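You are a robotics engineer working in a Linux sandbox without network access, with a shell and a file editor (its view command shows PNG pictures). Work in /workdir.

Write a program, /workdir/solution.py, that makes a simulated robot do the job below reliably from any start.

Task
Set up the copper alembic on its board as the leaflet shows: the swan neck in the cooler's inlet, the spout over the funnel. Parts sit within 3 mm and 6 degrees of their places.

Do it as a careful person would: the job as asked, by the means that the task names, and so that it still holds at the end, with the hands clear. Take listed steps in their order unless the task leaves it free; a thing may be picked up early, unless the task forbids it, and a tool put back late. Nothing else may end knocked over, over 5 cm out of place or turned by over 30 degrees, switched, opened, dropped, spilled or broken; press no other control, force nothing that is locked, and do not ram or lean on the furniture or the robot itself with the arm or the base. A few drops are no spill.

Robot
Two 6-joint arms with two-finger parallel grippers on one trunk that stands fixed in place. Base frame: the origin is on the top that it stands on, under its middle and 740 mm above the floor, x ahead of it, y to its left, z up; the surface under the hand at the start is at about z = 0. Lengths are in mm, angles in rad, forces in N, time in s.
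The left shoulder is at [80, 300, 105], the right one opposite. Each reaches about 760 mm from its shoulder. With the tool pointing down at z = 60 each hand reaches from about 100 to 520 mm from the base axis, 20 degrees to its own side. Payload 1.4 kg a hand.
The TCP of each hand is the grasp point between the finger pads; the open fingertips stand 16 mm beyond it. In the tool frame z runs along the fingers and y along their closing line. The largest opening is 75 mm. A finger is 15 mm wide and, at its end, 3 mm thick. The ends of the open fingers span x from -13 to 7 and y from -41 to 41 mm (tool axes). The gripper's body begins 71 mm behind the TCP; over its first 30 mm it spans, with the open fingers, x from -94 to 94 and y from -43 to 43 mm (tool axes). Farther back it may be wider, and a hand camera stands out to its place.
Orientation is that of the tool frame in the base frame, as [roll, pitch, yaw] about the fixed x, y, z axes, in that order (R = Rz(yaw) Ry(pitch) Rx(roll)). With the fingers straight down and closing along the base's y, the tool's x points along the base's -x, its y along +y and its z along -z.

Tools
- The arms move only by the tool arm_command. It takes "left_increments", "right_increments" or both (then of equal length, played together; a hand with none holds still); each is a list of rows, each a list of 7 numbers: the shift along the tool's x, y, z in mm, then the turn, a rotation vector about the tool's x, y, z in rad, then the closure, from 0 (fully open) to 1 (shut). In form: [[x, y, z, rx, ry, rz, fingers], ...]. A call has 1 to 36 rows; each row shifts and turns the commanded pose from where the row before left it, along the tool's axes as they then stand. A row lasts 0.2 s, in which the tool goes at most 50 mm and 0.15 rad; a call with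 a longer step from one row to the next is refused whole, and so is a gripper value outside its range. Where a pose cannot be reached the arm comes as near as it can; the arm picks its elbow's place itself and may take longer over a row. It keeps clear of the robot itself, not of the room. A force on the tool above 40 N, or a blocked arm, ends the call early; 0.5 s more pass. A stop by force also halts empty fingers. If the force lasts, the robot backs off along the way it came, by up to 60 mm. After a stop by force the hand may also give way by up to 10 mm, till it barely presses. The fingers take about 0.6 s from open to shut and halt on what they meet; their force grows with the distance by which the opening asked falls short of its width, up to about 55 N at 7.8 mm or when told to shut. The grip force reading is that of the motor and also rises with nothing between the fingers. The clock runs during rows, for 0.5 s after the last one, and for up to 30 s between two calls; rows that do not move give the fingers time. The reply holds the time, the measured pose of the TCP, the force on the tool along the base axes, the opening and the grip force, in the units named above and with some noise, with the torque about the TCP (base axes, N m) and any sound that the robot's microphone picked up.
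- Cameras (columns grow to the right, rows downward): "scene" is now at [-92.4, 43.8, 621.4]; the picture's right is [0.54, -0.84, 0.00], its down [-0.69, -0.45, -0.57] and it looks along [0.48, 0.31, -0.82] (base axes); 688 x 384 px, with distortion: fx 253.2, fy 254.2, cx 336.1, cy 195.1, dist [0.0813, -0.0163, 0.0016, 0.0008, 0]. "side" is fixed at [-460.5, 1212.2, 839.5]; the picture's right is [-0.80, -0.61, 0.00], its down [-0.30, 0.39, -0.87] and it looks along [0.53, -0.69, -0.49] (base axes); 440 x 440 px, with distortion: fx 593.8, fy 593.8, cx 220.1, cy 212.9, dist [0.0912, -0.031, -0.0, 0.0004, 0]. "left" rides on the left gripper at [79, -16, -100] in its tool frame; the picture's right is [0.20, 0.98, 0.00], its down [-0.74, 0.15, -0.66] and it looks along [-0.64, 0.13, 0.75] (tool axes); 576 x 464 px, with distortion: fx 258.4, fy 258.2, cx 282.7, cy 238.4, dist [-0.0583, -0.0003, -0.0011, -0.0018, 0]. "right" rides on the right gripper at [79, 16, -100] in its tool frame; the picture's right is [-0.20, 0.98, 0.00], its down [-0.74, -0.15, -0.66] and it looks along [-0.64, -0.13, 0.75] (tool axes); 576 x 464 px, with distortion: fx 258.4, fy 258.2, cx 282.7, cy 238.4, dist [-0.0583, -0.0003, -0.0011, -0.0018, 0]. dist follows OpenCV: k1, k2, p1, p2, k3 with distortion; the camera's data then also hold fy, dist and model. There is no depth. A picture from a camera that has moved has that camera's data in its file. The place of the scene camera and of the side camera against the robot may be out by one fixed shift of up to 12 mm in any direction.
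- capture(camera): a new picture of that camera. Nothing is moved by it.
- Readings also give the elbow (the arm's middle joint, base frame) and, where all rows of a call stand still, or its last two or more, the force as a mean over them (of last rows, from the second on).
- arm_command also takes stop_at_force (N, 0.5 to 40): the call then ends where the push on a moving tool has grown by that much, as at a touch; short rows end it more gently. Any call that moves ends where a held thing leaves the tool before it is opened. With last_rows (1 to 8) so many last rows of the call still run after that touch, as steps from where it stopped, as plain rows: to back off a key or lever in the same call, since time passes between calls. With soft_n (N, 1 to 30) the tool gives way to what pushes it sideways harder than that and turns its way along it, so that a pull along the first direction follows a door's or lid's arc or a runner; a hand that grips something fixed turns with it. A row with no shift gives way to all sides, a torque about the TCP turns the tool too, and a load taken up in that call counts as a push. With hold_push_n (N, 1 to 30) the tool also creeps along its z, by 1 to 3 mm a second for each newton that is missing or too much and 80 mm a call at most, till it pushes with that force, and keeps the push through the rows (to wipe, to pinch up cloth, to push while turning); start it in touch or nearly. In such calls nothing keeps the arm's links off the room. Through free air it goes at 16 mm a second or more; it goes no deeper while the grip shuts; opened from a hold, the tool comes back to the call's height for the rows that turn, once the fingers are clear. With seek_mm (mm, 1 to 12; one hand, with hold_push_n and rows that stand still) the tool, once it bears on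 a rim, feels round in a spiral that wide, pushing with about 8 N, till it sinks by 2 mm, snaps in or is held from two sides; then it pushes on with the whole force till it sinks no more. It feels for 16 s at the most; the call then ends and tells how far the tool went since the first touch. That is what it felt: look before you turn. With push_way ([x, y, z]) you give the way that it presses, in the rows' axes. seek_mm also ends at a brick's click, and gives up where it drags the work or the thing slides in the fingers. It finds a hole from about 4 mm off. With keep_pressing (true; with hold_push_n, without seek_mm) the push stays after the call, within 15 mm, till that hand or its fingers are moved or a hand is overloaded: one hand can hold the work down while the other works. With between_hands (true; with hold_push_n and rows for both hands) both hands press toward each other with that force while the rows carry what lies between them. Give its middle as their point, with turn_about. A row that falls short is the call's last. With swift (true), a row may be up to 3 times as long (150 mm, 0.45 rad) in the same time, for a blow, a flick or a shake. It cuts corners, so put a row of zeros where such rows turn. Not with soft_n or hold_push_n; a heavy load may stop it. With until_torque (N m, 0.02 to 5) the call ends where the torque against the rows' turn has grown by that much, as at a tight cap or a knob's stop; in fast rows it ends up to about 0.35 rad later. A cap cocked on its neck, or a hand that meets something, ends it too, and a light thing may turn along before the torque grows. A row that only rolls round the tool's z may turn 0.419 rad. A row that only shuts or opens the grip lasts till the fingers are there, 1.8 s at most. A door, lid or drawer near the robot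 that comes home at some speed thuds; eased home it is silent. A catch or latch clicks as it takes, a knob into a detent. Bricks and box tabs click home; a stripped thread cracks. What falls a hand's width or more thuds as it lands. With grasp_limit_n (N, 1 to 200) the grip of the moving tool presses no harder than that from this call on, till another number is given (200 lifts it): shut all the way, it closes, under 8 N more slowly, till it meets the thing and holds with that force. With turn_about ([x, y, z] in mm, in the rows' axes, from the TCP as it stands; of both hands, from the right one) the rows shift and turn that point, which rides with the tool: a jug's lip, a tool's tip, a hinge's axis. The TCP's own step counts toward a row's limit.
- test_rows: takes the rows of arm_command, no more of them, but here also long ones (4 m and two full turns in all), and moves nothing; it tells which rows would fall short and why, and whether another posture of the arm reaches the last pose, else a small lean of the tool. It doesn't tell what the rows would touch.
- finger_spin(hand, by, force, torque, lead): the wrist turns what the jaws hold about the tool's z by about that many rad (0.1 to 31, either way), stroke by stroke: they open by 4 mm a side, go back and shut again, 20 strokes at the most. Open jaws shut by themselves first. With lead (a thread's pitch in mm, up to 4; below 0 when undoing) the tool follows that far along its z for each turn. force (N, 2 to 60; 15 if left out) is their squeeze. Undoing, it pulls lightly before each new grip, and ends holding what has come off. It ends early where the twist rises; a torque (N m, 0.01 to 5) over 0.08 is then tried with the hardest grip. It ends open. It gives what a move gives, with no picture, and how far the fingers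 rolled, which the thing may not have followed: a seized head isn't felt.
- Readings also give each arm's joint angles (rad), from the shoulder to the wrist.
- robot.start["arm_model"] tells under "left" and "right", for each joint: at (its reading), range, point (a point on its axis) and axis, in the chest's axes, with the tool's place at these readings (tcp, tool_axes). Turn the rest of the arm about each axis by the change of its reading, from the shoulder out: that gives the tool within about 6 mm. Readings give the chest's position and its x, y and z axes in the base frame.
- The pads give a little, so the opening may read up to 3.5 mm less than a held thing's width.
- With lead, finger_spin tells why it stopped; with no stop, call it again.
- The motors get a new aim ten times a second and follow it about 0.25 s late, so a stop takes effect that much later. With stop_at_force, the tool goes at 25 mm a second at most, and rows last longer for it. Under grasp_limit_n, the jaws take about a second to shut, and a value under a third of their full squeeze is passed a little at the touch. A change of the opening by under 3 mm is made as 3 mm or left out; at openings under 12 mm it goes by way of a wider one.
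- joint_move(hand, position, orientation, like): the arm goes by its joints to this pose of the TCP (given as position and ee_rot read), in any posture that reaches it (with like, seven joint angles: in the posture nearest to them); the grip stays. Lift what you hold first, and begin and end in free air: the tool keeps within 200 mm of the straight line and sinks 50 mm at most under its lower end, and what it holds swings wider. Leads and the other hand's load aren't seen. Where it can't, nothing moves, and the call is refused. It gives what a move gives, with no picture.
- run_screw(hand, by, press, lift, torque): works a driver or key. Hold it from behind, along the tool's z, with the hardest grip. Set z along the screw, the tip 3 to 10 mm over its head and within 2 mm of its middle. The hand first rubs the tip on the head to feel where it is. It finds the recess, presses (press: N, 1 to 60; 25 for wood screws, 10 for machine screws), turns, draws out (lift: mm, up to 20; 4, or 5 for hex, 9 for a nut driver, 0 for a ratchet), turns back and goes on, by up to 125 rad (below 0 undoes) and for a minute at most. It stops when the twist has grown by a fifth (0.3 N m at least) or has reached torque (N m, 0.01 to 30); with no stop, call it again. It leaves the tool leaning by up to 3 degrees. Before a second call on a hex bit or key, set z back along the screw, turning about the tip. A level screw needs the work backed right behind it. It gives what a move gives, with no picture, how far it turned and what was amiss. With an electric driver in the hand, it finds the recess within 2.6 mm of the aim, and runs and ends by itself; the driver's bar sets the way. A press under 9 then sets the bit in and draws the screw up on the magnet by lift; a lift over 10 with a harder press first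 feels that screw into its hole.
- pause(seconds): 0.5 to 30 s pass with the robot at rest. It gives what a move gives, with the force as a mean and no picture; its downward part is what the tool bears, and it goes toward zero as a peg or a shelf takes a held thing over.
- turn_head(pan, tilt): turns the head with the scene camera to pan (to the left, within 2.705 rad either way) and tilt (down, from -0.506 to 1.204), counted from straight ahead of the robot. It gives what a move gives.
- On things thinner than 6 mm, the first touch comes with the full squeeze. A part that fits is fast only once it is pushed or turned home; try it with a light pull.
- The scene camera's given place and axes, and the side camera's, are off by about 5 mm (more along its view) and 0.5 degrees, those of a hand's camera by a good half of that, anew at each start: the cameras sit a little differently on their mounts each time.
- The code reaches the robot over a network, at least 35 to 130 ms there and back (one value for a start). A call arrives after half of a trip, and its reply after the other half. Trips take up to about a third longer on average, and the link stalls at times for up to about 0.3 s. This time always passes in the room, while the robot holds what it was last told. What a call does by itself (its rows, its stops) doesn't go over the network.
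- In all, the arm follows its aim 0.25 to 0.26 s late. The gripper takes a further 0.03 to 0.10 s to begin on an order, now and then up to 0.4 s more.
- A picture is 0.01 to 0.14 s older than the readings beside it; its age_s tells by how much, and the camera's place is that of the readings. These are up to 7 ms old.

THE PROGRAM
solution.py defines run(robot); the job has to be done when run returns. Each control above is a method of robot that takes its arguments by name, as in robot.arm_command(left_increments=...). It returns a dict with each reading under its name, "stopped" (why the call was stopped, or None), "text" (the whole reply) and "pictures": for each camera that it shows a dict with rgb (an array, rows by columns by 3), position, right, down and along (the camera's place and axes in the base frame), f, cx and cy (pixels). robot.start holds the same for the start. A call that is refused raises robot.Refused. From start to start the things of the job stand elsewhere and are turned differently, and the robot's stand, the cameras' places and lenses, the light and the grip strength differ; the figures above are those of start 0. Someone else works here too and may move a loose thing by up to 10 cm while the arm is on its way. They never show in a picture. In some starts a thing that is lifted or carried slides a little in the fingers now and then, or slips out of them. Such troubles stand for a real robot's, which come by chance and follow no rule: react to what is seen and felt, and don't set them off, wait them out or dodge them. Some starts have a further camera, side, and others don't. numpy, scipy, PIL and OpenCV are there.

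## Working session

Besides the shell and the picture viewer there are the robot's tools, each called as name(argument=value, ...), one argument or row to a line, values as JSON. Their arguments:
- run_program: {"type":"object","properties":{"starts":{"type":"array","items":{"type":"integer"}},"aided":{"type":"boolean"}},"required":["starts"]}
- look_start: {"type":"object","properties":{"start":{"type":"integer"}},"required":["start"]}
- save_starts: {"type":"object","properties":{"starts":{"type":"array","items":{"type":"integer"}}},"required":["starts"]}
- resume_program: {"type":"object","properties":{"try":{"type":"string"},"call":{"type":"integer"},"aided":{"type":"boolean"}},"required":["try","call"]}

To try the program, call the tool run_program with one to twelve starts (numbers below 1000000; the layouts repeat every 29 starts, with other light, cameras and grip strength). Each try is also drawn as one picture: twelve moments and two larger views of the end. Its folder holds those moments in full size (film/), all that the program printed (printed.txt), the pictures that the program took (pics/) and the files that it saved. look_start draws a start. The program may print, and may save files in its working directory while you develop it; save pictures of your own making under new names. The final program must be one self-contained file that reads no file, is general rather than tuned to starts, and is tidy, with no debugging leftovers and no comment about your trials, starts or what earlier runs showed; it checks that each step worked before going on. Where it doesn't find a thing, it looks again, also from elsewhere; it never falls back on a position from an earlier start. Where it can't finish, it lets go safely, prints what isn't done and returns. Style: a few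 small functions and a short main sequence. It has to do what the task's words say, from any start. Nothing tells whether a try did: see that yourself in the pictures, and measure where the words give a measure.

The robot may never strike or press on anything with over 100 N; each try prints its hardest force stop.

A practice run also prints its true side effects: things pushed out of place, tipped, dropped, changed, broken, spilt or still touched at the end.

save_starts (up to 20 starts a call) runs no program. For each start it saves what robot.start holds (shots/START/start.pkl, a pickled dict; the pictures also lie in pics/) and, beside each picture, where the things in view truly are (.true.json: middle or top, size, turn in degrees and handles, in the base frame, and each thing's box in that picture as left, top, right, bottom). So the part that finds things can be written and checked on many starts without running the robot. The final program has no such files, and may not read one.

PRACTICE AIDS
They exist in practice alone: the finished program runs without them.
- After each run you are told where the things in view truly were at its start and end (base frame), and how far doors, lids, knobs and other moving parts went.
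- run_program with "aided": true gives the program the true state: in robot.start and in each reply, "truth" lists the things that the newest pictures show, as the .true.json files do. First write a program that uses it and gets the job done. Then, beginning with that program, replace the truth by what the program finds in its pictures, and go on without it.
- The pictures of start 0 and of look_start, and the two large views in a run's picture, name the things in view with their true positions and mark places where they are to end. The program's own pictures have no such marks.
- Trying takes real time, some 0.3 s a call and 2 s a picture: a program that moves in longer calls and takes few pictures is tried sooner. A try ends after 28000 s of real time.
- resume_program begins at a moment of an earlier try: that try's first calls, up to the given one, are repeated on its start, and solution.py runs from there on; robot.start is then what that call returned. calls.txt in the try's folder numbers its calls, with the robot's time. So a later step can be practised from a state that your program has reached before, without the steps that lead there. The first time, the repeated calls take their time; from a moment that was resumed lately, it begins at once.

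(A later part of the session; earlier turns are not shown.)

```bash
cd /workdir && wc -l src/*.py && cat src/08_bench.py
```

```text
    94 src/01_math.py
   202 src/02_shapes.py
   121 src/03_parts.py
   121 src/04_kin.py
   177 src/05_picture.py
    51 src/05b_colour.py
   135 src/06_fit.py
   219 src/07_arm.py
   208 src/08_bench.py
   156 src/09_find.py
   164 src/10_plan.py
   140 src/11_handle.py
   181 src/12_task.py
  1969 total
# ---------------------------------------------------------------- what is known of the things, and looking at them

STANDING = np.array([1, 1, .001, .0002, .0002, .012])
SEATED = np.array([.7, .7, .5, .008, .008, .02])
HELD = np.array([.8, .5, .8, .012, .025, .012])
SLIDING = np.array([2, .4, 2, .01, .04, .01])
CONVINCING = .36


class Missing(Trouble):
    """A thing is not where it was last seen."""

    def __init__(self, thing):
        super().__init__(f'the {thing.name} is not seen')
        self.thing = thing


class Thing:
    """Something on the table. Its place is on the table, on another thing or in a hand, or None while it is not known."""

    def __init__(self, name):
        self.name, self.kind, self.body = name, KINDS[name], KINDS[name].body
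        self.place = self.wander = self.pivot = self.origin = None
        self.alarms, self.attempts, self.dropped, self.installed = 0, 0, False, False

    def chain(self, state):
        return state[self].chain(state)

    def put(self, estimate, parent, T, doubt, wander, pivot=np.eye(4)):
        """Gives it a new place; `wander` is how far it may shift there between two looks."""
        self.place, self.wander, self.pivot = Place(estimate, parent, T, doubt, pivot), wander, pivot


@dataclass
class Shot:
    """A picture, its camera and moment, and the robot as (body, pose in the camera's frame) pairs."""
    picture: Picture
    camera: Place
    moment: Moment
    robot: list

    @property
    def pose(self):
        return self.camera.chain(self.moment.state)[0]


class Bench:
    def __init__(self, robot):
        self.robot, self.readings, self.estimate = robot, dict(robot.start), Estimate()
        self.things, self.floor = {name: Thing(name) for name in KINDS}, 0.
        self.arms = [Arm(self, hand) for hand in SIDE]
        head = Head(self.estimate, None, np.eye(4), [7] * 3 + [1e-4] * 3)
        self.camera, self.moment = Place(self.estimate, head, np.eye(4), [4, 4, 7] + [.008] * 3), None

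    def order(self, control, **arguments):
        try:
            self.readings, self.moment = getattr(self.robot, control)(**arguments), None
        except self.robot.Refused as refusal:
            raise Blocked(str(refusal)) from refusal

    def known(self):
        return [thing for thing in self.things.values() if thing.place]

    def other(self, arm):
        return self.arms[arm is self.arms[0]]

    def holder(self, thing):
        return next((arm for arm in self.arms if arm.load is thing), None)

    def state(self):
        return {arm.hand: arm.q for arm in self.arms} | {thing: thing.place for thing in self.known()}

    def pose(self, thing):
        return thing.chain(self.state())[0]

    def bodies(self, *left_out):
        state = self.state()
        return [(thing.body, thing.chain(state)[0]) for thing in self.known() if thing not in left_out]

    def obstacles(self, arm, *left_out):
        return self.bodies(*left_out) + self.other(arm).bodies(self.other(arm).q)

    def robot_from(self, camera, arm=None):
        """The robot as it hides things from a camera at this pose, the scene camera or an arm's."""
        own = [(body, inv(arm.camera.local())) for body in (fingers(round(arm.width, 1)), PALM)] if arm else []
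        rest = TRUNK + [part for other in self.arms if other is not arm for part in other.bodies(other.q)]
        return own + [(body, inv(camera) @ T) for body, T in rest if arm or body is not POST]

    def shoot(self, arm=None):
        name, camera = (arm.hand, arm.camera) if arm else ('scene', self.camera)
        picture = Picture(self.robot.capture(camera=name)['pictures'][name])
        if not self.moment:
            self.moment = Moment(self.state())
            self.estimate.moments.append(self.moment)
            self.estimate.solve()
        self.moment.state.update(self.state() if arm else self.state() | {'head': picture.given})
        return Shot(picture, camera, self.moment, self.robot_from(camera.chain(self.moment.state)[0], arm))

    def hiding(self, shot, *left_out):
        """What may hide a thing in a shot, as (body, pose in the camera's frame) pairs."""
        back = inv(shot.pose)
        return shot.robot + [(body, back @ T) for body, T in self.bodies(*left_out)]

    def learn_mount(self, arm, shot):
        """Finds how the camera sits on the hand from the outlines of the open fingers."""
        def usable(edges):
            return (edges[:, RIM] > 0) & (edges[:, 2] > -35) & (np.abs(edges[:, TANGENT][:, 2]) > .3)

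        expected, slope = shot.moment.relative(arm.camera, arm.tool)
        match = track(shot.picture, fingers(OPENING), expected, slope @ self.estimate.covariance @ slope.T, usable=usable)
        if match.quality > .5:
            shot.moment.sightings.append((arm.camera, arm.tool, match.T, tempered(match, fingers(OPENING)) / 4))
            self.estimate.solve()

    def match(self, shot, thing, slip=1):
        """A thing's fit to a shot, with the pose at which it was expected there and that pose's covariance."""
        expected, slope = shot.moment.relative(shot.camera, thing)
        covariance = slope @ self.estimate.covariance @ slope.T
        swing = adjoint(expected @ thing.pivot) * thing.wander * slip
        return track(shot.picture, thing.body, expected, 2 * covariance + swing @ swing.T, self.hiding(shot, thing)), expected, covariance

    def bears_out(self, shot, thing, match):
        """Whether a fit shows that the thing is there; for a thing with faint edges its colour counts too."""
        return match.quality > CONVINCING or (thing.kind.mirrors and match.quality > .15
                                              and Colours(shot, self.hiding(shot, thing)).share(thing.body, match.T) > .55)

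    def loosen(self, shot, thing, slip, turn=np.eye(4)):
        """Forgets how exactly a thing that has shifted sat on its parent."""
        thing.put(self.estimate, thing.place.parent, thing.place.local() @ turn, 2 * slip * thing.wander, thing.wander, inv(turn) @ thing.pivot)
        shot.moment.state[thing] = thing.place

    def follow_turn(self, shots, thing):
        """Notices if a part has turned about its own axis, which its round outline does not show."""
        turns, scores = spin('z', np.linspace(-.45, .45, 19)), np.zeros(19)
        for shot in shots:
            (match, expected, _), hiding = self.match(shot, thing, 3), self.hiding(shot, thing)
            seen = match.T @ spin('z', heading(inv(match.T) @ expected))
            scores += [detail_evidence(shot.picture, thing.body, seen @ turn, hiding) for turn in turns]
        if scores.max() > max(*scores[8:11], 0) * 1.3 + 6:
            self.loosen(shots[0], thing, 3, turns[scores.argmax()])

    def sight(self, shot, thing, slip=1):
        """Takes a thing's fit to a shot into the estimate; False if it is not there, None if it is not in view."""
        match, expected, covariance = self.match(shot, thing, slip)
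        if self.holder(thing) and match.count >= 25 and match.quality < .55:
            wider = self.match(shot, thing, 5)[0]
            match, slip = (wider, 5) if wider.quality > match.quality + .1 else (match, slip)
        if match.count < 25 or not self.bears_out(shot, thing, match):
            return None if match.count < 25 else False
        information = tempered(match, thing.body) / (1 if match.quality > CONVINCING else 16)
        surprise = to_twist(match.T @ inv(expected))
        if surprise @ np.linalg.solve(np.eye(6) + information @ covariance, information) @ surprise > 25:
            self.loosen(shot, thing, slip)
        shot.moment.sightings.append((shot.camera, thing, match.T, information))
        self.estimate.solve()
        return True

    def look(self, arms, things):
        """Looks at things, most closely at the last, with these arms' cameras; raises if one that they should show is not there."""
        shots = [self.shoot(arm) for arm in arms]
        for thing in things:
            if thing is things[-1] and thing.kind.twins > 2:
                self.follow_turn(shots, thing)
            for slip in (1, 5):
                seen = [self.sight(shot, thing, slip) for shot in shots]
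                if any(seen) or False not in seen:
                    break
            else:
                raise Missing(thing)

    def head_shot(self, pan):
        self.order('turn_head', pan=float(pan), tilt=.9)
        return self.shoot()

    def review(self, point):
        """Turns the scene camera toward a point; raises if a loose thing on the table is not at its place."""
        shot = self.head_shot(np.arctan2(point[1], point[0] + 400))
        for thing in self.known():
            if not (thing.place.parent or thing.kind.facing or thing.alarms > 1):
                match = self.match(shot, thing)[0]
                if match.count > 22 and not self.bears_out(shot, thing, match):
                    thing.alarms += 1
                    raise Missing(thing)

    def view(self, arm, points, reach, unlike=(), ignored=(), expected=()):
        """Brings an arm's camera to where it sees these points well, from a direction unlike the given ones.
        Ignored things hide nothing; expected (body, pose) pairs count as if they were there."""
        count, middle, mount = 4000, points.mean(0), arm.camera.local()
        turns = aim(arm.bearing(middle) + RANDOM.uniform(-1.4, 1.4, count), RANDOM.uniform(-.2, 1.7, count)) @ spin('z', RANDOM.uniform(-2, 2, count))
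        distance = reach * RANDOM.uniform(1, 1.5, count) ** 2
        rays = unit(RANDOM.uniform((-.4, -.55, 1), (.4, -.25, 1), (count, 3))) * distance[:, None]
        poses = shift(*middle) @ turns
        poses[:, :3, 3] = np.einsum('nij,nj->ni', poses[:, :3], np.c_[-apply(mount, rays), np.ones(count)])
        q, cameras = arm.tool.readings(poses), poses @ mount
        ways = unit(cameras[:, :3, 3] - middle)
        novelty = np.min([np.sqrt(1 - (ways @ way) ** 2) for way in unlike] + [np.ones(count)], axis=0)
        merit = (slack(q) > .12) * (poses[:, 0, 3] > 40) * novelty * np.sqrt(reach / distance) * np.clip(ways[:, 2] + .5, 0, 1)
        usable = np.argsort(-merit)[:min(400, np.count_nonzero(merit))]
        usable = usable[arm.clearance(q[usable], self.obstacles(arm, arm.load) + list(expected)) > 32][:40]

        def rating(i):
            hiding = self.robot_from(cameras[i], arm) + [(body, inv(cameras[i]) @ T) for body, T in self.bodies(*ignored) + list(expected)]
            return merit[i] * unhidden(apply(inv(cameras[i]), points), hiding, 3).mean() ** 2

        for best in sorted(usable, key=rating, reverse=True)[:3]:
            with suppress(NoWay):
                return arm.travel(q[best])
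        raise NoWay('no place from which to look')
```

```bash
cd /workdir && cat src/11_handle.py src/12_task.py
```

```text
# ---------------------------------------------------------------- taking a part and setting it down

def approach(bench, thing, plan):
    """Brings the open fingers round a part, looking at it on the way."""
    arm, planned, giver = plan.arm, bench.pose(thing), bench.holder(thing)

    def tool(back):
        return bench.pose(thing) @ plan.grasp @ shift(z=-back)

    arm.set_fingers(plan.grip.opening)
    farther = arm.tool.readings(np.array([tool(STANDOFF + extra) for extra in (20, 40, 60)]))
    free = (slack(farther) > .08) & (arm.clearance(farther, bench.obstacles(arm)) > 12)
    arm.travel(arm.tool.readings(tool(STANDOFF + 20 * free.cumprod().sum())))
    bench.review(planned[:3, 3])
    arm.make_sure_of(tool(0))
    for back in (STANDOFF, 20, 0)[not free[0]:]:
        bench.look([giver, arm] if giver else [arm], [thing])
        if norm(apply(bench.pose(thing), thing.body.middle) - apply(planned, thing.body.middle)) > 12:
            raise Trouble(f'the {thing.name} needs another grasp')
        arm.glide(tool(back), 7)
        arm.settle(tool(back), .8 + back / 20, [PAD])


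def take(bench, thing, plan):
    """Grips a part and lifts it, or has the other hand let go of it."""
    arm, pad, giver = plan.arm, shift(*PAD), bench.holder(thing)
    with arm.trying(bench.pose(thing) @ plan.grasp):
        approach(bench, thing, plan)
        offset = to_twist(inv(arm.pose @ pad) @ bench.pose(thing) @ plan.grasp @ pad) * (1, 0, 1, 0, 1, 1)
        if norm(offset[:3]) > 5:
            raise Blocked('the fingers did not get there')
        arm.set_fingers(0, grasp_limit_n=thing.kind.squeeze)
        if abs(arm.width + 1 - plan.grip.width) > 4.5:
            arm.set_fingers(plan.grip.opening)
            raise Missing(thing)
    arm.load, arm.grip, thing.origin = thing, plan.grip, thing.origin if giver else bench.pose(thing)
    thing.put(bench.estimate, arm.tool, pad @ to_pose(offset) @ inv(plan.grasp @ pad), HELD, SLIDING, plan.grasp @ pad)
    if giver:
        giver.release()
    else:
        arm.glide(shift(z=thing.kind.depth + 14) @ arm.pose, 5)
    bench.look([arm], [thing])


class Landing:
    """A held part on its way down to its seat, or to a spot on the table."""

    def __init__(self, bench, plan):
        self.bench, self.plan, self.arm, self.thing = bench, plan, plan.arm, plan.arm.load
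        self.support = bench.things[self.thing.kind.support] if plan.spot is None else None
        self.depth, self.watchers, self.stalls = self.thing.kind.depth, [self.arm], 0

    def goal(self):
        return (seat_of(self.bench, self.thing) if self.support else self.plan.spot) @ spin('z', self.plan.turn)

    def tool(self, height):
        return shift(z=height) @ self.goal() @ inv(self.thing.place.local())

    def feet(self):
        return apply(self.thing.place.local(), self.thing.kind.feet)

    def offset(self):
        """How far the part's feet are to the side of their places, and how high above them."""
        error = apply(self.arm.pose, self.feet()) - apply(self.tool(0), self.feet())
        return norm(error[:, :2]).max(), error[:, 2].mean()

    def look(self):
        below = [self.bench.things['board'], self.support] if self.support else []
        self.bench.look(self.watchers, [*dict.fromkeys(below), self.thing])

    def call_watcher(self):
        """Has the other hand's camera look on from the side, if it can get there."""
        watcher, body, T = self.bench.other(self.arm), self.thing.body, shift(z=self.depth) @ self.goal()
        lows = [skin[skin[:, 2] < self.depth + 14] for skin in (shape.skin(4) for shape in body.shapes)]
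        points = apply(T, np.vstack([RANDOM.choice(low, 24) for low in lows if len(low)]))
        own_way = unit(self.arm.camera.chain(self.bench.state())[0][:3, 3] - points.mean(0))
        stops = self.arm.tool.readings(np.array([self.tool(0), self.tool(0) @ shift(z=-RETREAT)]))
        with suppress(NoWay):
            self.bench.view(watcher, points, 130 + np.ptp(points, axis=0).max() / 2, [own_way], [self.thing, self.support],
                            [(body, T)] + [part for q in stops for part in self.arm.bodies(q)])
            self.watchers.append(watcher)

    def lower(self, target):
        """Goes down to this height in short steps. If it is held up before, it eases off, and presses a little harder next time."""
        height, lag, limit = self.offset()[1], 0., self.arm.give + 1.5 * self.stalls
        while height > target + .4 and lag < limit:
            step = min(height - target, 2.5 if height > self.depth - 3 else 5)
            self.arm.glide(shift(z=-step) @ between(self.arm.pose, self.tool(height), 2)[0], 2)
            lag, height = max(0, .9 * lag + step - height + self.offset()[1]), self.offset()[1]
        if lag >= limit:
            self.arm.glide(shift(z=lag / 2) @ self.arm.pose)
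            self.stalls = min(self.stalls + 1, 3)

    def steer(self):
        """Lines the part up over its place by sight and lowers it in."""
        for attempt in range(10):
            self.look()
            side, height = self.offset()
            allowed = 6 if self.goal()[2, 3] < 3 else .7 + attempt / 10 if height > self.depth - 2 else 3.5
            if height > self.depth + 8 or side > allowed:
                self.arm.settle(self.tool(self.depth + 4), .4, self.feet())
            elif height > 3:
                self.lower(1.5)
            else:
                return self.arm.settle(self.tool(.6), .4, self.feet())
        raise Trouble(f'the {self.thing.name} does not go in')

    def let_go(self):
        bench, arm, thing = self.bench, self.arm, self.thing
        local = inv(bench.pose(self.support)) @ bench.pose(thing) if self.support else bench.pose(thing)
        thing.put(bench.estimate, self.support, shift(z=-min(self.offset()[1], 4)) @ local, 2 * SEATED, SEATED)
        arm.release()


def set_down(bench, plan):
    landing = Landing(bench, plan)
    with plan.arm.trying(landing.tool(0)):
        plan.arm.travel(plan.arm.over(landing.tool(landing.depth + 7)))
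        plan.arm.make_sure_of(landing.tool(0))
        if landing.support:
            landing.call_watcher()
        landing.steer()
    landing.let_go()
    landing.look()


def hand_over(bench, plan):
    thing, T = plan.arm.load, plan.spot @ plan.grasp
    with plan.arm.trying(T):
        plan.arm.travel(plan.arm.tool.readings(T))
    bench.look([plan.arm], [thing])
    take(bench, thing, plan.then)


def back_off(bench, arm):
    """Gets a hand out of a tight place: straight up with a load, else along its fingers."""
    load = arm.load and (arm.load.body, arm.load.place.local())
    if arm.clearance(arm.q[None], bench.obstacles(arm, arm.load), load=load) < 8:
        with suppress(Trouble):
            arm.glide(shift(z=arm.load.kind.depth + 7) @ arm.pose if load else arm.pose @ shift(z=-RETREAT), 5)
# ---------------------------------------------------------------- the job

SEARCH_ORDER = ('pot', 'tripod', 'helmet rest', 'pillar', 'helmet', 'glass rest', 'cooler', 'column', 'sieve', 'bottle', 'funnel',
                'thermometer', 'burner')
OVER_LEAFLET, OVER_PARTS, ATTEMPTS = 270., 160., 14


def park(bench, loaded=True):
    """Raises the hands out of the way, or only the empty ones."""
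    for arm in sorted(bench.arms, key=lambda arm: arm.load is not None) * 2:
        if norm(arm.q - PARKED) > .15 and (loaded or not arm.load):
            with suppress(NoWay, Blocked):
                arm.travel(PARKED)


def head_shots(bench):
    return [bench.head_shot(pan) for pan in (-.5, .5, 0)]


def add_hand_shot(bench, shots, arms, spot, reach):
    """Adds a picture of the table round a spot, from a new side, by the first free arm that can take it."""
    board, earlier = bench.things['board'], [shot.pose[:3, 3] - spot for shot in shots]
    for arm in (arm for arm in arms if not arm.load):
        with suppress(NoWay, Blocked):
            bench.view(arm, spokes(90, 40) * 90 + (*spot[:2], 30), reach, [unit(way) for way in earlier if norm(way) < 500], bench.known())
            shots.append(bench.shoot(arm))
            if arm.width > OPENING - 1:
                bench.learn_mount(arm, shots[-1])
            if board.place:
                bench.sight(shots[-1], board)
            return


def add_hand_shots(bench, shots, arms, spots, reach):
    """Adds pictures of these spots, keeping the hands above all that has yet to be found."""
    bench.floor = OVER_PARTS if all(thing.place for thing in bench.things.values() if thing.kind.facing) else OVER_LEAFLET
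    try:
        for spot in spots:
            add_hand_shot(bench, shots, arms, spot, reach)
        park(bench)
    finally:
        bench.floor = 0.


def seek(bench, thing, shots, extra=6):
    """Finds a thing in the shots, and adds so many closer ones at most while they leave doubt. Tells whether it was found."""
    for attempt in range(1 + extra):
        search = Search(bench, thing, shots)
        guess = search.best()
        if guess.evidence > 60 * .75 ** attempt:
            search.accept(guess)
            return True
        if attempt < extra:
            spot = guess.T[:3, 3] if guess.fits and attempt != 3 else search.least_seen()
            add_hand_shots(bench, shots, bench.arms[::1 if spot[1] > 0 else -1], [spot], 220)
    return False


def on_support(bench, thing):
    return bool(thing.place and thing.place.parent and thing.place.parent is bench.things.get(thing.kind.support))


def find_loose_things(bench, shots):
    """Looks over the table on both sides of the board, and finds anew all that is not yet built in."""
    middle = bench.pose(bench.things['board'])[1, 3]
    for side in (1, -1):
        add_hand_shots(bench, shots, bench.arms[::side], [(x, middle + 330 * side, 0) for x in (170, 420)], 300)
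    loose = [thing for thing in map(bench.things.get, SEARCH_ORDER) if not (on_support(bench, thing) or bench.holder(thing))]
    for thing in loose:
        thing.place, thing.alarms = None, 0
    for thing in loose:
        seek(bench, thing, shots)


def survey(bench):
    """Raises the hands, finds the board, calibrates both arms on it, and finds everything else."""
    for arm in bench.arms:
        arm.travel(np.r_[arm.q[0], PARKED[1:]])
    park(bench)
    shots, board = head_shots(bench), bench.things['board']
    if not seek(bench, board, shots):
        raise Missing(board)
    seek(bench, bench.things['leaflet'], shots)
    seek(bench, bench.things['other kit'], shots, 0)
    for arm in bench.arms:
        add_hand_shots(bench, shots, [arm], [bench.pose(board)[:3, 3]] * 2, 290)
    seek(bench, bench.things['other kit'], shots)
    find_loose_things(bench, shots)


def seated(bench, thing):
    if not on_support(bench, thing):
        return False
    error = inv(seat_of(bench, thing)) @ bench.pose(thing)
    turn = wrap(heading(error), 2 * np.pi / thing.kind.symmetry) if thing.kind.symmetry else 0
    return norm(error[:3, 3]) < 4 and max(lean(error), abs(turn)) < .08


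def find_again(bench, thing):
    """Looks for a thing that has moved or fallen, and for the parts that fell with it."""
    thing.dropped |= thing.installed
    seek(bench, thing, head_shots(bench))
    if thing.installed and not on_support(bench, thing):
        thing.installed = False
        for other in [other for other in bench.known() if other.place.parent is thing]:
            find_again(bench, other)


def recover(bench, trouble):
    """Clears the hands after something went wrong, and looks for what is missing."""
    lost = [trouble.thing] if isinstance(trouble, Missing) and not bench.holder(trouble.thing) else []
    for arm in sorted(bench.arms, key=lambda arm: arm.load is not None):
        if arm.load:
            arm.set_fingers(0)
        if arm.load and arm.width < 3:
            lost.append(arm.load)
            arm.load.place, arm.load.dropped, arm.load = None, True, None
        back_off(bench, arm)
    park(bench, loaded=bool(lost))
    for thing in lost:
        find_again(bench, thing)


def put_back(bench, but=None):
    """Sets a held part down where it came from."""
    for arm in bench.arms:
        if arm.load and arm.load is not but:
            set_down(bench, Plan(0., arm, None, None, spot=arm.load.origin))


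def advance(bench, thing):
    """Takes a part unless it is held, and brings it to its seat, to a spare spot or into the other hand."""
    if not thing.place:
        raise Missing(thing)
    first = None
    if not bench.holder(thing):
        bench.review(bench.pose(thing)[:3, 3])
        first = plan_carry(bench, thing)
        take(bench, thing, first)
    plan = plan_carry(bench, thing, [first.spot] if first and first.spot is not None and not first.then else [])
    if first and first.spot is None and plan.spot is not None:
        first.arm.shunned.append(first.arm.tool.readings(seat_of(bench, thing) @ spin('z', first.turn) @ first.grasp))
    (hand_over if plan.then else set_down)(bench, plan)
    park(bench, loaded=False)


def work_on(bench, thing):
    """Makes one attempt at seating a part, and clears up after what goes wrong."""
    if thing.attempts == ATTEMPTS:
        raise Trouble(f'the {thing.name} could not be seated')
    for arm in bench.arms if not thing.attempts else ():
        arm.shunned.clear()
    thing.attempts += 1
    try:
        put_back(bench, but=thing)
        if thing.attempts % 5 == 0 and not bench.holder(thing):
            find_loose_things(bench, head_shots(bench))
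        advance(bench, thing)
    except Trouble as trouble:
        print(f'{thing.name}: {trouble}')
        with suppress(Blocked):
            recover(bench, trouble)
    thing.installed = seated(bench, thing)


def parts_left(bench):
    return [bench.things[name] for name in ORDER if not bench.things[name].installed]


def run(robot):
    bench = Bench(robot)
    try:
        survey(bench)
        while parts_left(bench):
            work_on(bench, parts_left(bench)[0])
        print('The alembic is set up.')
    except Trouble as trouble:
        print(f'Stopped: {trouble}. Not in place:', ', '.join(thing.name for thing in parts_left(bench)))
    with suppress(Trouble):
        put_back(bench)
    park(bench)
```

```bash
cd /workdir && cat src/05_picture.py src/06_fit.py; cat dev/again.py dev/land.py
```

```text
# ---------------------------------------------------------------- fitting shapes to the edges in a picture

class Picture:
    def __init__(self, data):
        axes = Rotation.from_matrix(np.c_[data['right'], data['down'], data['along']]).as_matrix()
        self.given, self.rgb = pose(axes, data['position']), data['rgb']
        self.focal, self.centre = np.array([data['f'], data.get('fy', data['f'])]), np.array([data['cx'], data['cy']])
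        self.distortion, self.size = data.get('dist', np.zeros(5)), np.array(self.rgb.shape[1::-1])
        self.image = cv2.GaussianBlur(self.rgb.astype('f4'), (0, 0), .6)

    def project(self, points):
        depth = np.maximum(points[..., 2], 5)
        x, y = points[..., 0] / depth, points[..., 1] / depth
        k1, k2, p1, p2, k3 = self.distortion
        rr = np.minimum(x * x + y * y, 4)
        gain = 1 + rr * (k1 + rr * (k2 + rr * k3))
        bent = [x * gain + 2 * p1 * x * y + p2 * (rr + 2 * x * x), y * gain + p1 * (rr + 2 * y * y) + 2 * p2 * x * y]
        return np.stack(bent, -1) * self.focal + self.centre

    def shows(self, points):
        pixels = self.project(points)
        return (points[..., 2] > 15) & ((pixels > 3) & (pixels < self.size - 4)).all(-1)

    def covered(self, bodies):
        """The pixels taken by (body, pose in the camera's frame) pairs."""
        mask = np.zeros(self.size[::-1], 'u1')
        for points in (apply(T, hull) for body, T in bodies for shape in body.shapes for hull in shape.hulls()):
            points = points[points[:, 2] > .2 * norm(points)]
            if len(points):
                cv2.fillConvexPoly(mask, cv2.convexHull(self.project(points).round().astype('i4')), 1)
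        return cv2.dilate(mask, None) > 0

    @cached_property
    def grain(self):
        """The direction of the edges as (cos, sin) of twice their angle, of length 1 on a clear edge."""
        light = np.log(cv2.GaussianBlur(self.image, (0, 0), .7) + 30)
        dx, dy = cv2.Sobel(light, -1, 1, 0) / 8, cv2.Sobel(light, -1, 0, 1) / 8
        xx, yy, xy = (dx * dx).sum(2), (dy * dy).sum(2), (dx * dy).sum(2)
        return np.dstack([xx - yy, 2 * xy]) / (xx + yy + 4e-4 + 1.5 * cv2.GaussianBlur(xx + yy, (0, 0), 2))[..., None] * 2

    def agreement(self, pixels, normals, blur):
        """How well each row of pixels lies on edges with these normals."""
        low = np.clip(pixels.min((0, 1)) - 4 * blur - 2, 0, self.size - 2).astype(int)
        high = np.clip(pixels.max((0, 1)) + 4 * blur + 3, 2, self.size).astype(int)
        grain = cv2.GaussianBlur(self.grain[low[1]:high[1], low[0]:high[0]], (0, 0), blur)
        wanted = np.stack([normals[..., 0] ** 2 - normals[..., 1] ** 2, 2 * normals[..., 0] * normals[..., 1]], -1).astype('f4')
        return (cv2.remap(grain, (pixels - low).astype('f4'), None, cv2.INTER_LINEAR) * wanted).sum(2).mean(1)

    def crossings(self, pixels, normals, reach):
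        """Where edges cross the normal through each pixel, and their contrast."""
        steps, across = np.arange(-reach - 1, reach + 1.1, .5), normals[:, None, ::-1] * (1, -1)
        line = pixels[:, None] + steps[:, None] * normals[:, None]
        colour = sum(cv2.remap(self.image, (line + k * across).astype('f4'), None, cv2.INTER_CUBIC,
                               borderMode=cv2.BORDER_REPLICATE) for k in (-1, 0, 1)) / 3
        slope = norm(colour[:, 2:] - colour[:, :-2])
        before, here, after = slope[:, :-2], slope[:, 1:-1], slope[:, 2:]
        peak = (here > before) & (here >= after)
        where = steps[2:-2] + peak * .25 * (before - after) / np.minimum(before - 2 * here + after, -1e-6)
        return where, peak * here / (colour[:, 2:-2].mean(2) + 30)


def unhidden(points, bodies, margin=0.):
    """Which points, in the camera's frame, are not behind any of the (body, pose) pairs."""
    seen, ways, depth = np.ones(len(points), bool), unit(points), norm(points)
    for body, T in bodies:
        middle = apply(T, body.middle)
        first = np.maximum(depth - ways @ middle - body.radius, 1.5)
        last = np.minimum(depth - ways @ middle + body.radius, depth)
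        near = seen & (norm(np.cross(ways, middle)) < body.radius + margin) & (first < last)
        if near.any():
            steps = first[near, None] + np.outer((last - first)[near], np.linspace(0, 1, 52) ** 1.5)
            rays = points[near, None] - ways[near, None] * steps[..., None]
            seen[near] = (body.distance(apply(inv(T), rays), margin) > np.minimum(margin, steps / 20) - .12).all(1)
    return seen


def outline(picture, body, T, others=(), spacing=3.):
    """The edges of a body at pose T, in the camera's frame, that the picture should show."""
    eye = inv(T)[:3, 3]
    edges = body.edges(eye, spacing * max(norm(eye - body.middle), 60) / picture.focal[0])
    edges = edges[picture.shows(apply(T, edges[:, POINT]))]
    edges = edges[unhidden(apply(T, edges[:, POINT] + .15 * edges[:, OUTWARD]), [(body, T)])]
    return edges[unhidden(apply(T, edges[:, POINT] + .15 * edges[:, OUTWARD]), others, 1.5)]


def linearise(picture, edges, T):
    """The edges' pixels, their outward normals, and the pixels' change with a twist of the pose."""
    points = apply(T, edges[:, POINT])
    pixels = picture.project(points)
    slope = np.stack([(picture.project(points + step / 100) - pixels) * 100 for step in np.eye(3)], -1)
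    tangent, outward = [np.einsum('nij,nj->ni', slope, edges[:, k] @ T[:3, :3].T) for k in (TANGENT, OUTWARD)]
    normals = unit(tangent)[:, ::-1] * (1, -1)
    normals *= np.where((normals * outward).sum(1) < 0, -1, 1)[:, None]
    return pixels, normals, np.concatenate([slope, np.cross(points[:, None], slope)], -1)


def search(picture, pixels, normals, motion, covariance):
    """The few twists, likely under the covariance, that best lay the pixels on edges."""
    values, vectors = np.linalg.eigh(covariance)
    root = vectors * np.sqrt(np.maximum(values, 0))
    _, spans, modes = np.linalg.svd((motion @ root).reshape(-1, 6) / np.sqrt(len(pixels)), full_matrices=False)
    count = max(1, (spans > .4).sum())
    spans, basis = spans[:count], root @ modes[:count].T
    moves = (motion @ basis).reshape(-1, count).T.astype('f4')
    tries = RANDOM.normal(size=(3000 if spans[0] > 4 else 600, count)) * 1.3
    tries[0], blur = 0, np.clip(spans[0] / 4, 1, 4)
    for keep in (20, 20, 20, 8, 5, 3):
        moved = pixels + (tries.astype('f4') @ moves).reshape(len(tries), -1, 2)
        scores = picture.agreement(moved, normals, round(2 * blur) / 2) * np.exp(-.02 * norm(tries) ** 2)
        best, rest = [], tries[np.argsort(-scores)[:400]]
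        while len(rest) and len(best) < keep:
            best.append(rest[0])
            rest = rest[norm((rest - rest[0]) * spans) > 1.5 * blur]
        jitter = RANDOM.normal(size=(30, len(best), count)) * np.minimum(.8 * blur / spans, .7)
        jitter[0] = 0
        tries, blur = (best + jitter).reshape(-1, count), max(1, .7 * blur)
    return np.array(best) @ basis.T


def nearest_crossing(where, contrast, expected, tolerance):
    weights = (contrast > .015) * contrast / (contrast + .05) * np.exp(-.5 * ((where - expected[:, None]) / tolerance) ** 2)
    choice = np.arange(len(where)), weights.argmax(1)
    return where[choice], weights[choice]


@dataclass
class Match:
    """A pose in the camera's frame, the share of its edges that the picture bears out, their count and information."""
    T: np.ndarray
    quality: float = 0.
    count: float = 0.
    information: np.ndarray = None


def refine(picture, edges, T, expected, covariance):
    prior = inv(covariance)
    for tolerance in (2., 1.4, 1., .7, .6):
        pixels, normals, motion = linearise(picture, edges, T)
        slope, twist = np.einsum('ni,nij->nj', normals, motion), np.zeros(6)
        crossings, away = picture.crossings(pixels, normals, max(3, int(3 * tolerance))), to_twist(T @ inv(expected))
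        for _ in range(4):
            offsets, weights = nearest_crossing(*crossings, slope @ twist, tolerance)
            weights *= edges[:, WEIGHT]
            weighted = slope.T * weights / tolerance ** 2
            twist = np.linalg.solve(weighted @ slope + prior, weighted @ offsets - prior @ away)
        T = to_pose(twist) @ T
    return Match(T, weights.sum() / edges[:, WEIGHT].sum(), edges[:, WEIGHT].sum(), weighted @ slope)


def track(picture, body, expected, covariance, others=(), usable=None):
    """Fits a body to the picture, starting from its expected pose in the camera's frame."""
    def edges_at(T):
        edges = outline(picture, body, T, others)
        return edges[usable(edges)] if usable else edges

    edges, matches = edges_at(expected), [Match(expected)]
    if len(edges) < 6:
        return matches[0]
    covariance = covariance + np.diag([.1] * 3 + [1e-4] * 3) ** 2
    pixels, normals, motion = linearise(picture, edges, expected)
    doubt = np.sqrt(np.einsum('nij,jk,nik->n', motion, covariance, motion).mean())
    for twist in search(picture, pixels, normals, motion, covariance) if doubt > 1.2 else [np.zeros(6)]:
        match = Match(to_pose(twist) @ expected)
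        for _ in range(2 if doubt > 4 else 1):
            edges = edges_at(match.T) if doubt > 1.2 else edges
            match = refine(picture, edges, match.T, expected, covariance) if len(edges) >= 6 else Match(expected)
        matches.append(match)
    return max(matches, key=lambda match: match.quality)


def detail_evidence(picture, body, T, others):
    """By how many edge points a picture speaks for the turn of a body that is round but for its details."""
    swing = adjoint(T) * (1, 1, .5, 0, 0, .025)
    match = track(picture, body.details, T, swing @ swing.T, others + [(body, T)])
    return match.count * (match.quality - .3)


# ---------------------------------------------------------------- one estimate of the arms' errors and all poses

UNKNOWNS = 1800
PLAY = np.array([.0012, .001, .001, .002, .002, .003])
ARM_DOUBT = np.r_[6, 3, 3, .008, .016, .016, .025, .012, .016, .05, .03, .07, .001, .001, .004, .005, [.005] * 6]


@dataclass
class Moment:
    """The joint readings and places at one time, and the (camera, place, pose, information) of all that was seen then."""
    state: dict
    sightings: list = field(default_factory=list)

    def relative(self, camera, place):
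        """A place's pose in a camera's frame, and how it changes with the unknowns."""
        (camera, camera_slope), (T, slope) = camera.chain(self.state), place.chain(self.state)
        return inv(camera) @ T, adjoint(inv(camera)) @ (slope - camera_slope)


class Estimate:
    """Least squares over all sightings. The joints' play is an unknown of the newest moment alone."""

    def __init__(self):
        self.x, self.doubt, self.used = np.zeros(UNKNOWNS), np.ones(UNKNOWNS), 0
        self.covariance, self.moments = np.eye(UNKNOWNS), []
        self.old_matrix, self.old_vector = np.zeros((UNKNOWNS, UNKNOWNS)), np.zeros(UNKNOWNS)
        self.play = self.add(np.r_[PLAY, PLAY])

    def add(self, doubt):
        index = np.arange(self.used, self.used + len(doubt))
        if index[-1] >= UNKNOWNS:
            raise Trouble('too many attempts')
        self.used, self.doubt[index], self.covariance[index, index] = index[-1] + 1, doubt, np.square(doubt)
        return index

    def accumulate(self, moment, matrix, vector):
        if not moment.sightings:
            return
        cameras, places, poses, informations = zip(*moment.sightings)
        expected, slopes = zip(*map(moment.relative, cameras, places))
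        slope, weight = np.vstack(slopes), block_diag(*informations)
        target = np.concatenate([to_twist(A @ inv(B)) for A, B in zip(poses, expected)]) + slope @ self.x
        if moment is not self.moments[-1]:
            gain = weight @ slope[:, self.play]
            weight = weight - gain @ np.linalg.solve(np.diag(self.doubt[self.play] ** -2) + slope[:, self.play].T @ gain, gain.T)
            slope[:, self.play] = 0
        active = np.flatnonzero(slope.any(0))
        matrix[np.ix_(active, active)] += slope[:, active].T @ weight @ slope[:, active]
        vector[active] += slope[:, active].T @ weight @ target

    def solve(self):
        while len(self.moments) > 16:
            self.accumulate(self.moments.pop(0), self.old_matrix, self.old_vector)
        n = self.used
        matrix, vector = self.old_matrix[:n, :n] + np.diag(self.doubt[:n] ** -2), self.old_vector[:n].copy()
        for moment in self.moments:
            self.accumulate(moment, matrix, vector)
        self.covariance[:n, :n] = inv(matrix)
        self.x[:n] = self.covariance[:n, :n] @ vector


class Place:
    """A pose on a parent (None for the table), known to within a doubt for each shift and turn of a pivot on it."""

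    def __init__(self, estimate, parent, T, doubt, pivot=np.eye(4)):
        self.estimate, self.parent, self.index = estimate, parent, estimate.add(doubt)
        self.start, self.back = T @ pivot, inv(pivot)

    def local(self):
        return self.start @ to_pose(self.estimate.x[self.index]) @ self.back

    def chain(self, state):
        P, slope = self.parent.chain(state) if self.parent else (np.eye(4), np.zeros((6, UNKNOWNS)))
        slope[:, self.index] += adjoint(P @ self.start @ shift(*self.estimate.x[self.index[:3]]))
        return P @ self.local(), slope


class Head(Place):
    """The scene camera's given pose, with its one unknown shift against the robot."""

    def chain(self, state):
        T, slope = super().chain(state)
        return T @ state['head'], slope


class Tool:
    """An arm's true kinematics: its foot's pose and its joints' offsets, flex and scale are unknowns."""

    def __init__(self, estimate, hand):
        self.estimate, self.hand, self.index, self.foot = estimate, hand, estimate.add(ARM_DOUBT), shift(60, 300 * SIDE[hand])
        self.play = estimate.play[:6] if hand == 'left' else estimate.play[6:]

    def base(self):
        return self.foot @ to_pose(self.estimate.x[self.index[:6]]) @ inv(self.foot)

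    def bending(self, q):
        torques = weight_torques(self.hand, links(self.hand, q))[..., None, :]
        spans = (q - (0, .5, 1.3, 1, 1.57, 0))[..., None, :]
        return np.concatenate([np.eye(6) + 0 * spans, np.eye(6)[:, 1:5] * torques, np.eye(6) * spans], -1)

    def error(self, q):
        return self.bending(q) @ self.estimate.x[self.index[6:]] + self.estimate.x[self.play]

    def frames(self, q):
        return self.base() @ links(self.hand, q + self.error(q))

    def readings(self, T):
        """The joint readings at which the tool is truly at T."""
        if T.size > 1e5:
            halves = np.array_split(T.reshape(-1, 4, 4), 2)
            return np.vstack([self.readings(half) for half in halves]).reshape(*T.shape[:-2], 6)
        true = joint_angles(self.hand, inv(self.base()) @ T)
        return true - self.error(true - self.error(true))

    def chain(self, state):
        q, sign = state[self.hand], -SIDE[self.hand]
        frames = self.frames(q)
        axes = frames[range(6), :3, (2, 1, 1, 1, 0, 2)] * np.c_[[sign, 1, 1, 1, sign, sign]]
        twists = np.c_[np.cross(frames[[0, 1, 2, 3, 4, 4], :3, 3], axes), axes].T
        slope = np.zeros((6, UNKNOWNS))
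        slope[:, self.index], slope[:, self.play] = np.c_[adjoint(self.foot), twists @ self.bending(q)], twists
        return frames[5], slope


def tempered(match, body):
    """A match's information, less what the errors of the shape's model take from it."""
    centre = match.T @ shift(*body.middle)
    ray = np.r_[centre[:3, 3], 0, 0, 0]
    blur = max(.15, .001 * norm(ray))
    floor = adjoint(centre) * np.repeat([blur, max(.002, blur / body.radius / 2)], 3)
    floor = floor @ floor.T + np.outer(ray, ray) * (.003 + blur / body.radius / 4) ** 2
    information = np.linalg.solve(np.eye(6) + match.information @ floor, match.information)
    return (information + information.T) / 2


"""exact offline replay of a logged run: again(run, upto) returns the bench at that call. Uses dev/sol.py unless own=True"""
import sys,pickle,types; sys.path.insert(0,'/workdir/dev')
class Done(BaseException): pass
class Replay:
    class Refused(Exception): pass
    def __init__(s,run,upto):
        s.start,log=pickle.load(open(f'/workdir/runs/{run}/log.pkl','rb'));s.all=pickle.load(open(f'/workdir/runs/{run}/all.pkl','rb'));s.pics=[r['pictures'] for _,_,r in log];s.i=s.calls=s.k=0;s.upto=upto
    def __getattr__(s,name):
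        def call(**k):
            if s.calls>=s.upto or s.i>=len(s.all): raise Done('end')
            n,r=s.all[s.i];s.i+=1
            if n!=name: raise Done(f'diverged at {s.calls}: logged {n}, asked {name}')
            if isinstance(r,str): raise s.Refused(r)
            s.calls+=1
            if n=='capture': r={**r,'pictures':s.pics[s.k]};s.pics[s.k]=None;s.k+=1
            return r
        return call
def again(run,upto=1e9,own=True,prepare=None):
    src=open(f'/workdir/runs/{run}/solution.py' if own else '/workdir/dev/sol.py').read().split('# dev-only helpers')[0]
    m=types.ModuleType('m');sys.modules['m']=m;exec(compile(src,'sol','exec'),m.__dict__);keep=[];init=m.Bench.__init__
    def spy(b,r): keep.append(b);init(b,r)
    m.Bench.__init__=spy;robot=Replay(run,upto);prepare and prepare(m,robot)
    try: m.run(robot)
    except Done as e: print(e,robot.calls)
    return m,keep[0]
import sys,time,resource; sys.path.insert(0,'/workdir/dev')
from again import *
import numpy as np
np.set_printoptions(precision=1,suppress=True,linewidth=200)
exec(open('/workdir/dev/aid.py').read().split('class Spy')[0].replace('def true_poses','def tp').split('def tp')[0])
run=sys.argv[1];name=sys.argv[2]
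st,log=pickle.load(open(f'/workdir/runs/{run}/log.pkl','rb'));TRU=[r.get('truth') for _,_,r in log];del log
def prep(m,robot):
    exec(open('/workdir/dev/aid.py').read().split('class Spy')[0],m.__dict__)
    truth={};look=m.Landing.look;glide=m.Arm.glide
    def l(s):
        look(s)
        if s.thing.name!=name: return
        for t in TRU[:robot.k]: truth.update(m.true_poses(t))
        B=s.bench.pose(s.bench.things['board']);E=m.inv(B)@s.bench.pose(s.thing)
        print(robot.calls,'LOOK est',E[:3,3],'lean',np.degrees(E[:2,2]),'true',(m.inv(truth['board'])@truth[name])[:3,3])
    m.Landing.look=l
    def g(a,*x,**k):
        glide(a,*x,**k);b=a.bench
        if a.load and a.load.name==name and robot.calls>int(sys.argv[3]):
            B=b.pose(b.things['board']);print('     ',sys._getframe(1).f_code.co_name,(m.inv(B)@b.pose(a.load))[:3,3],b.readings[a.hand+'_wrist_force'])
    m.Arm.glide=g
again(run,int(sys.argv[4]),prepare=prep)
```

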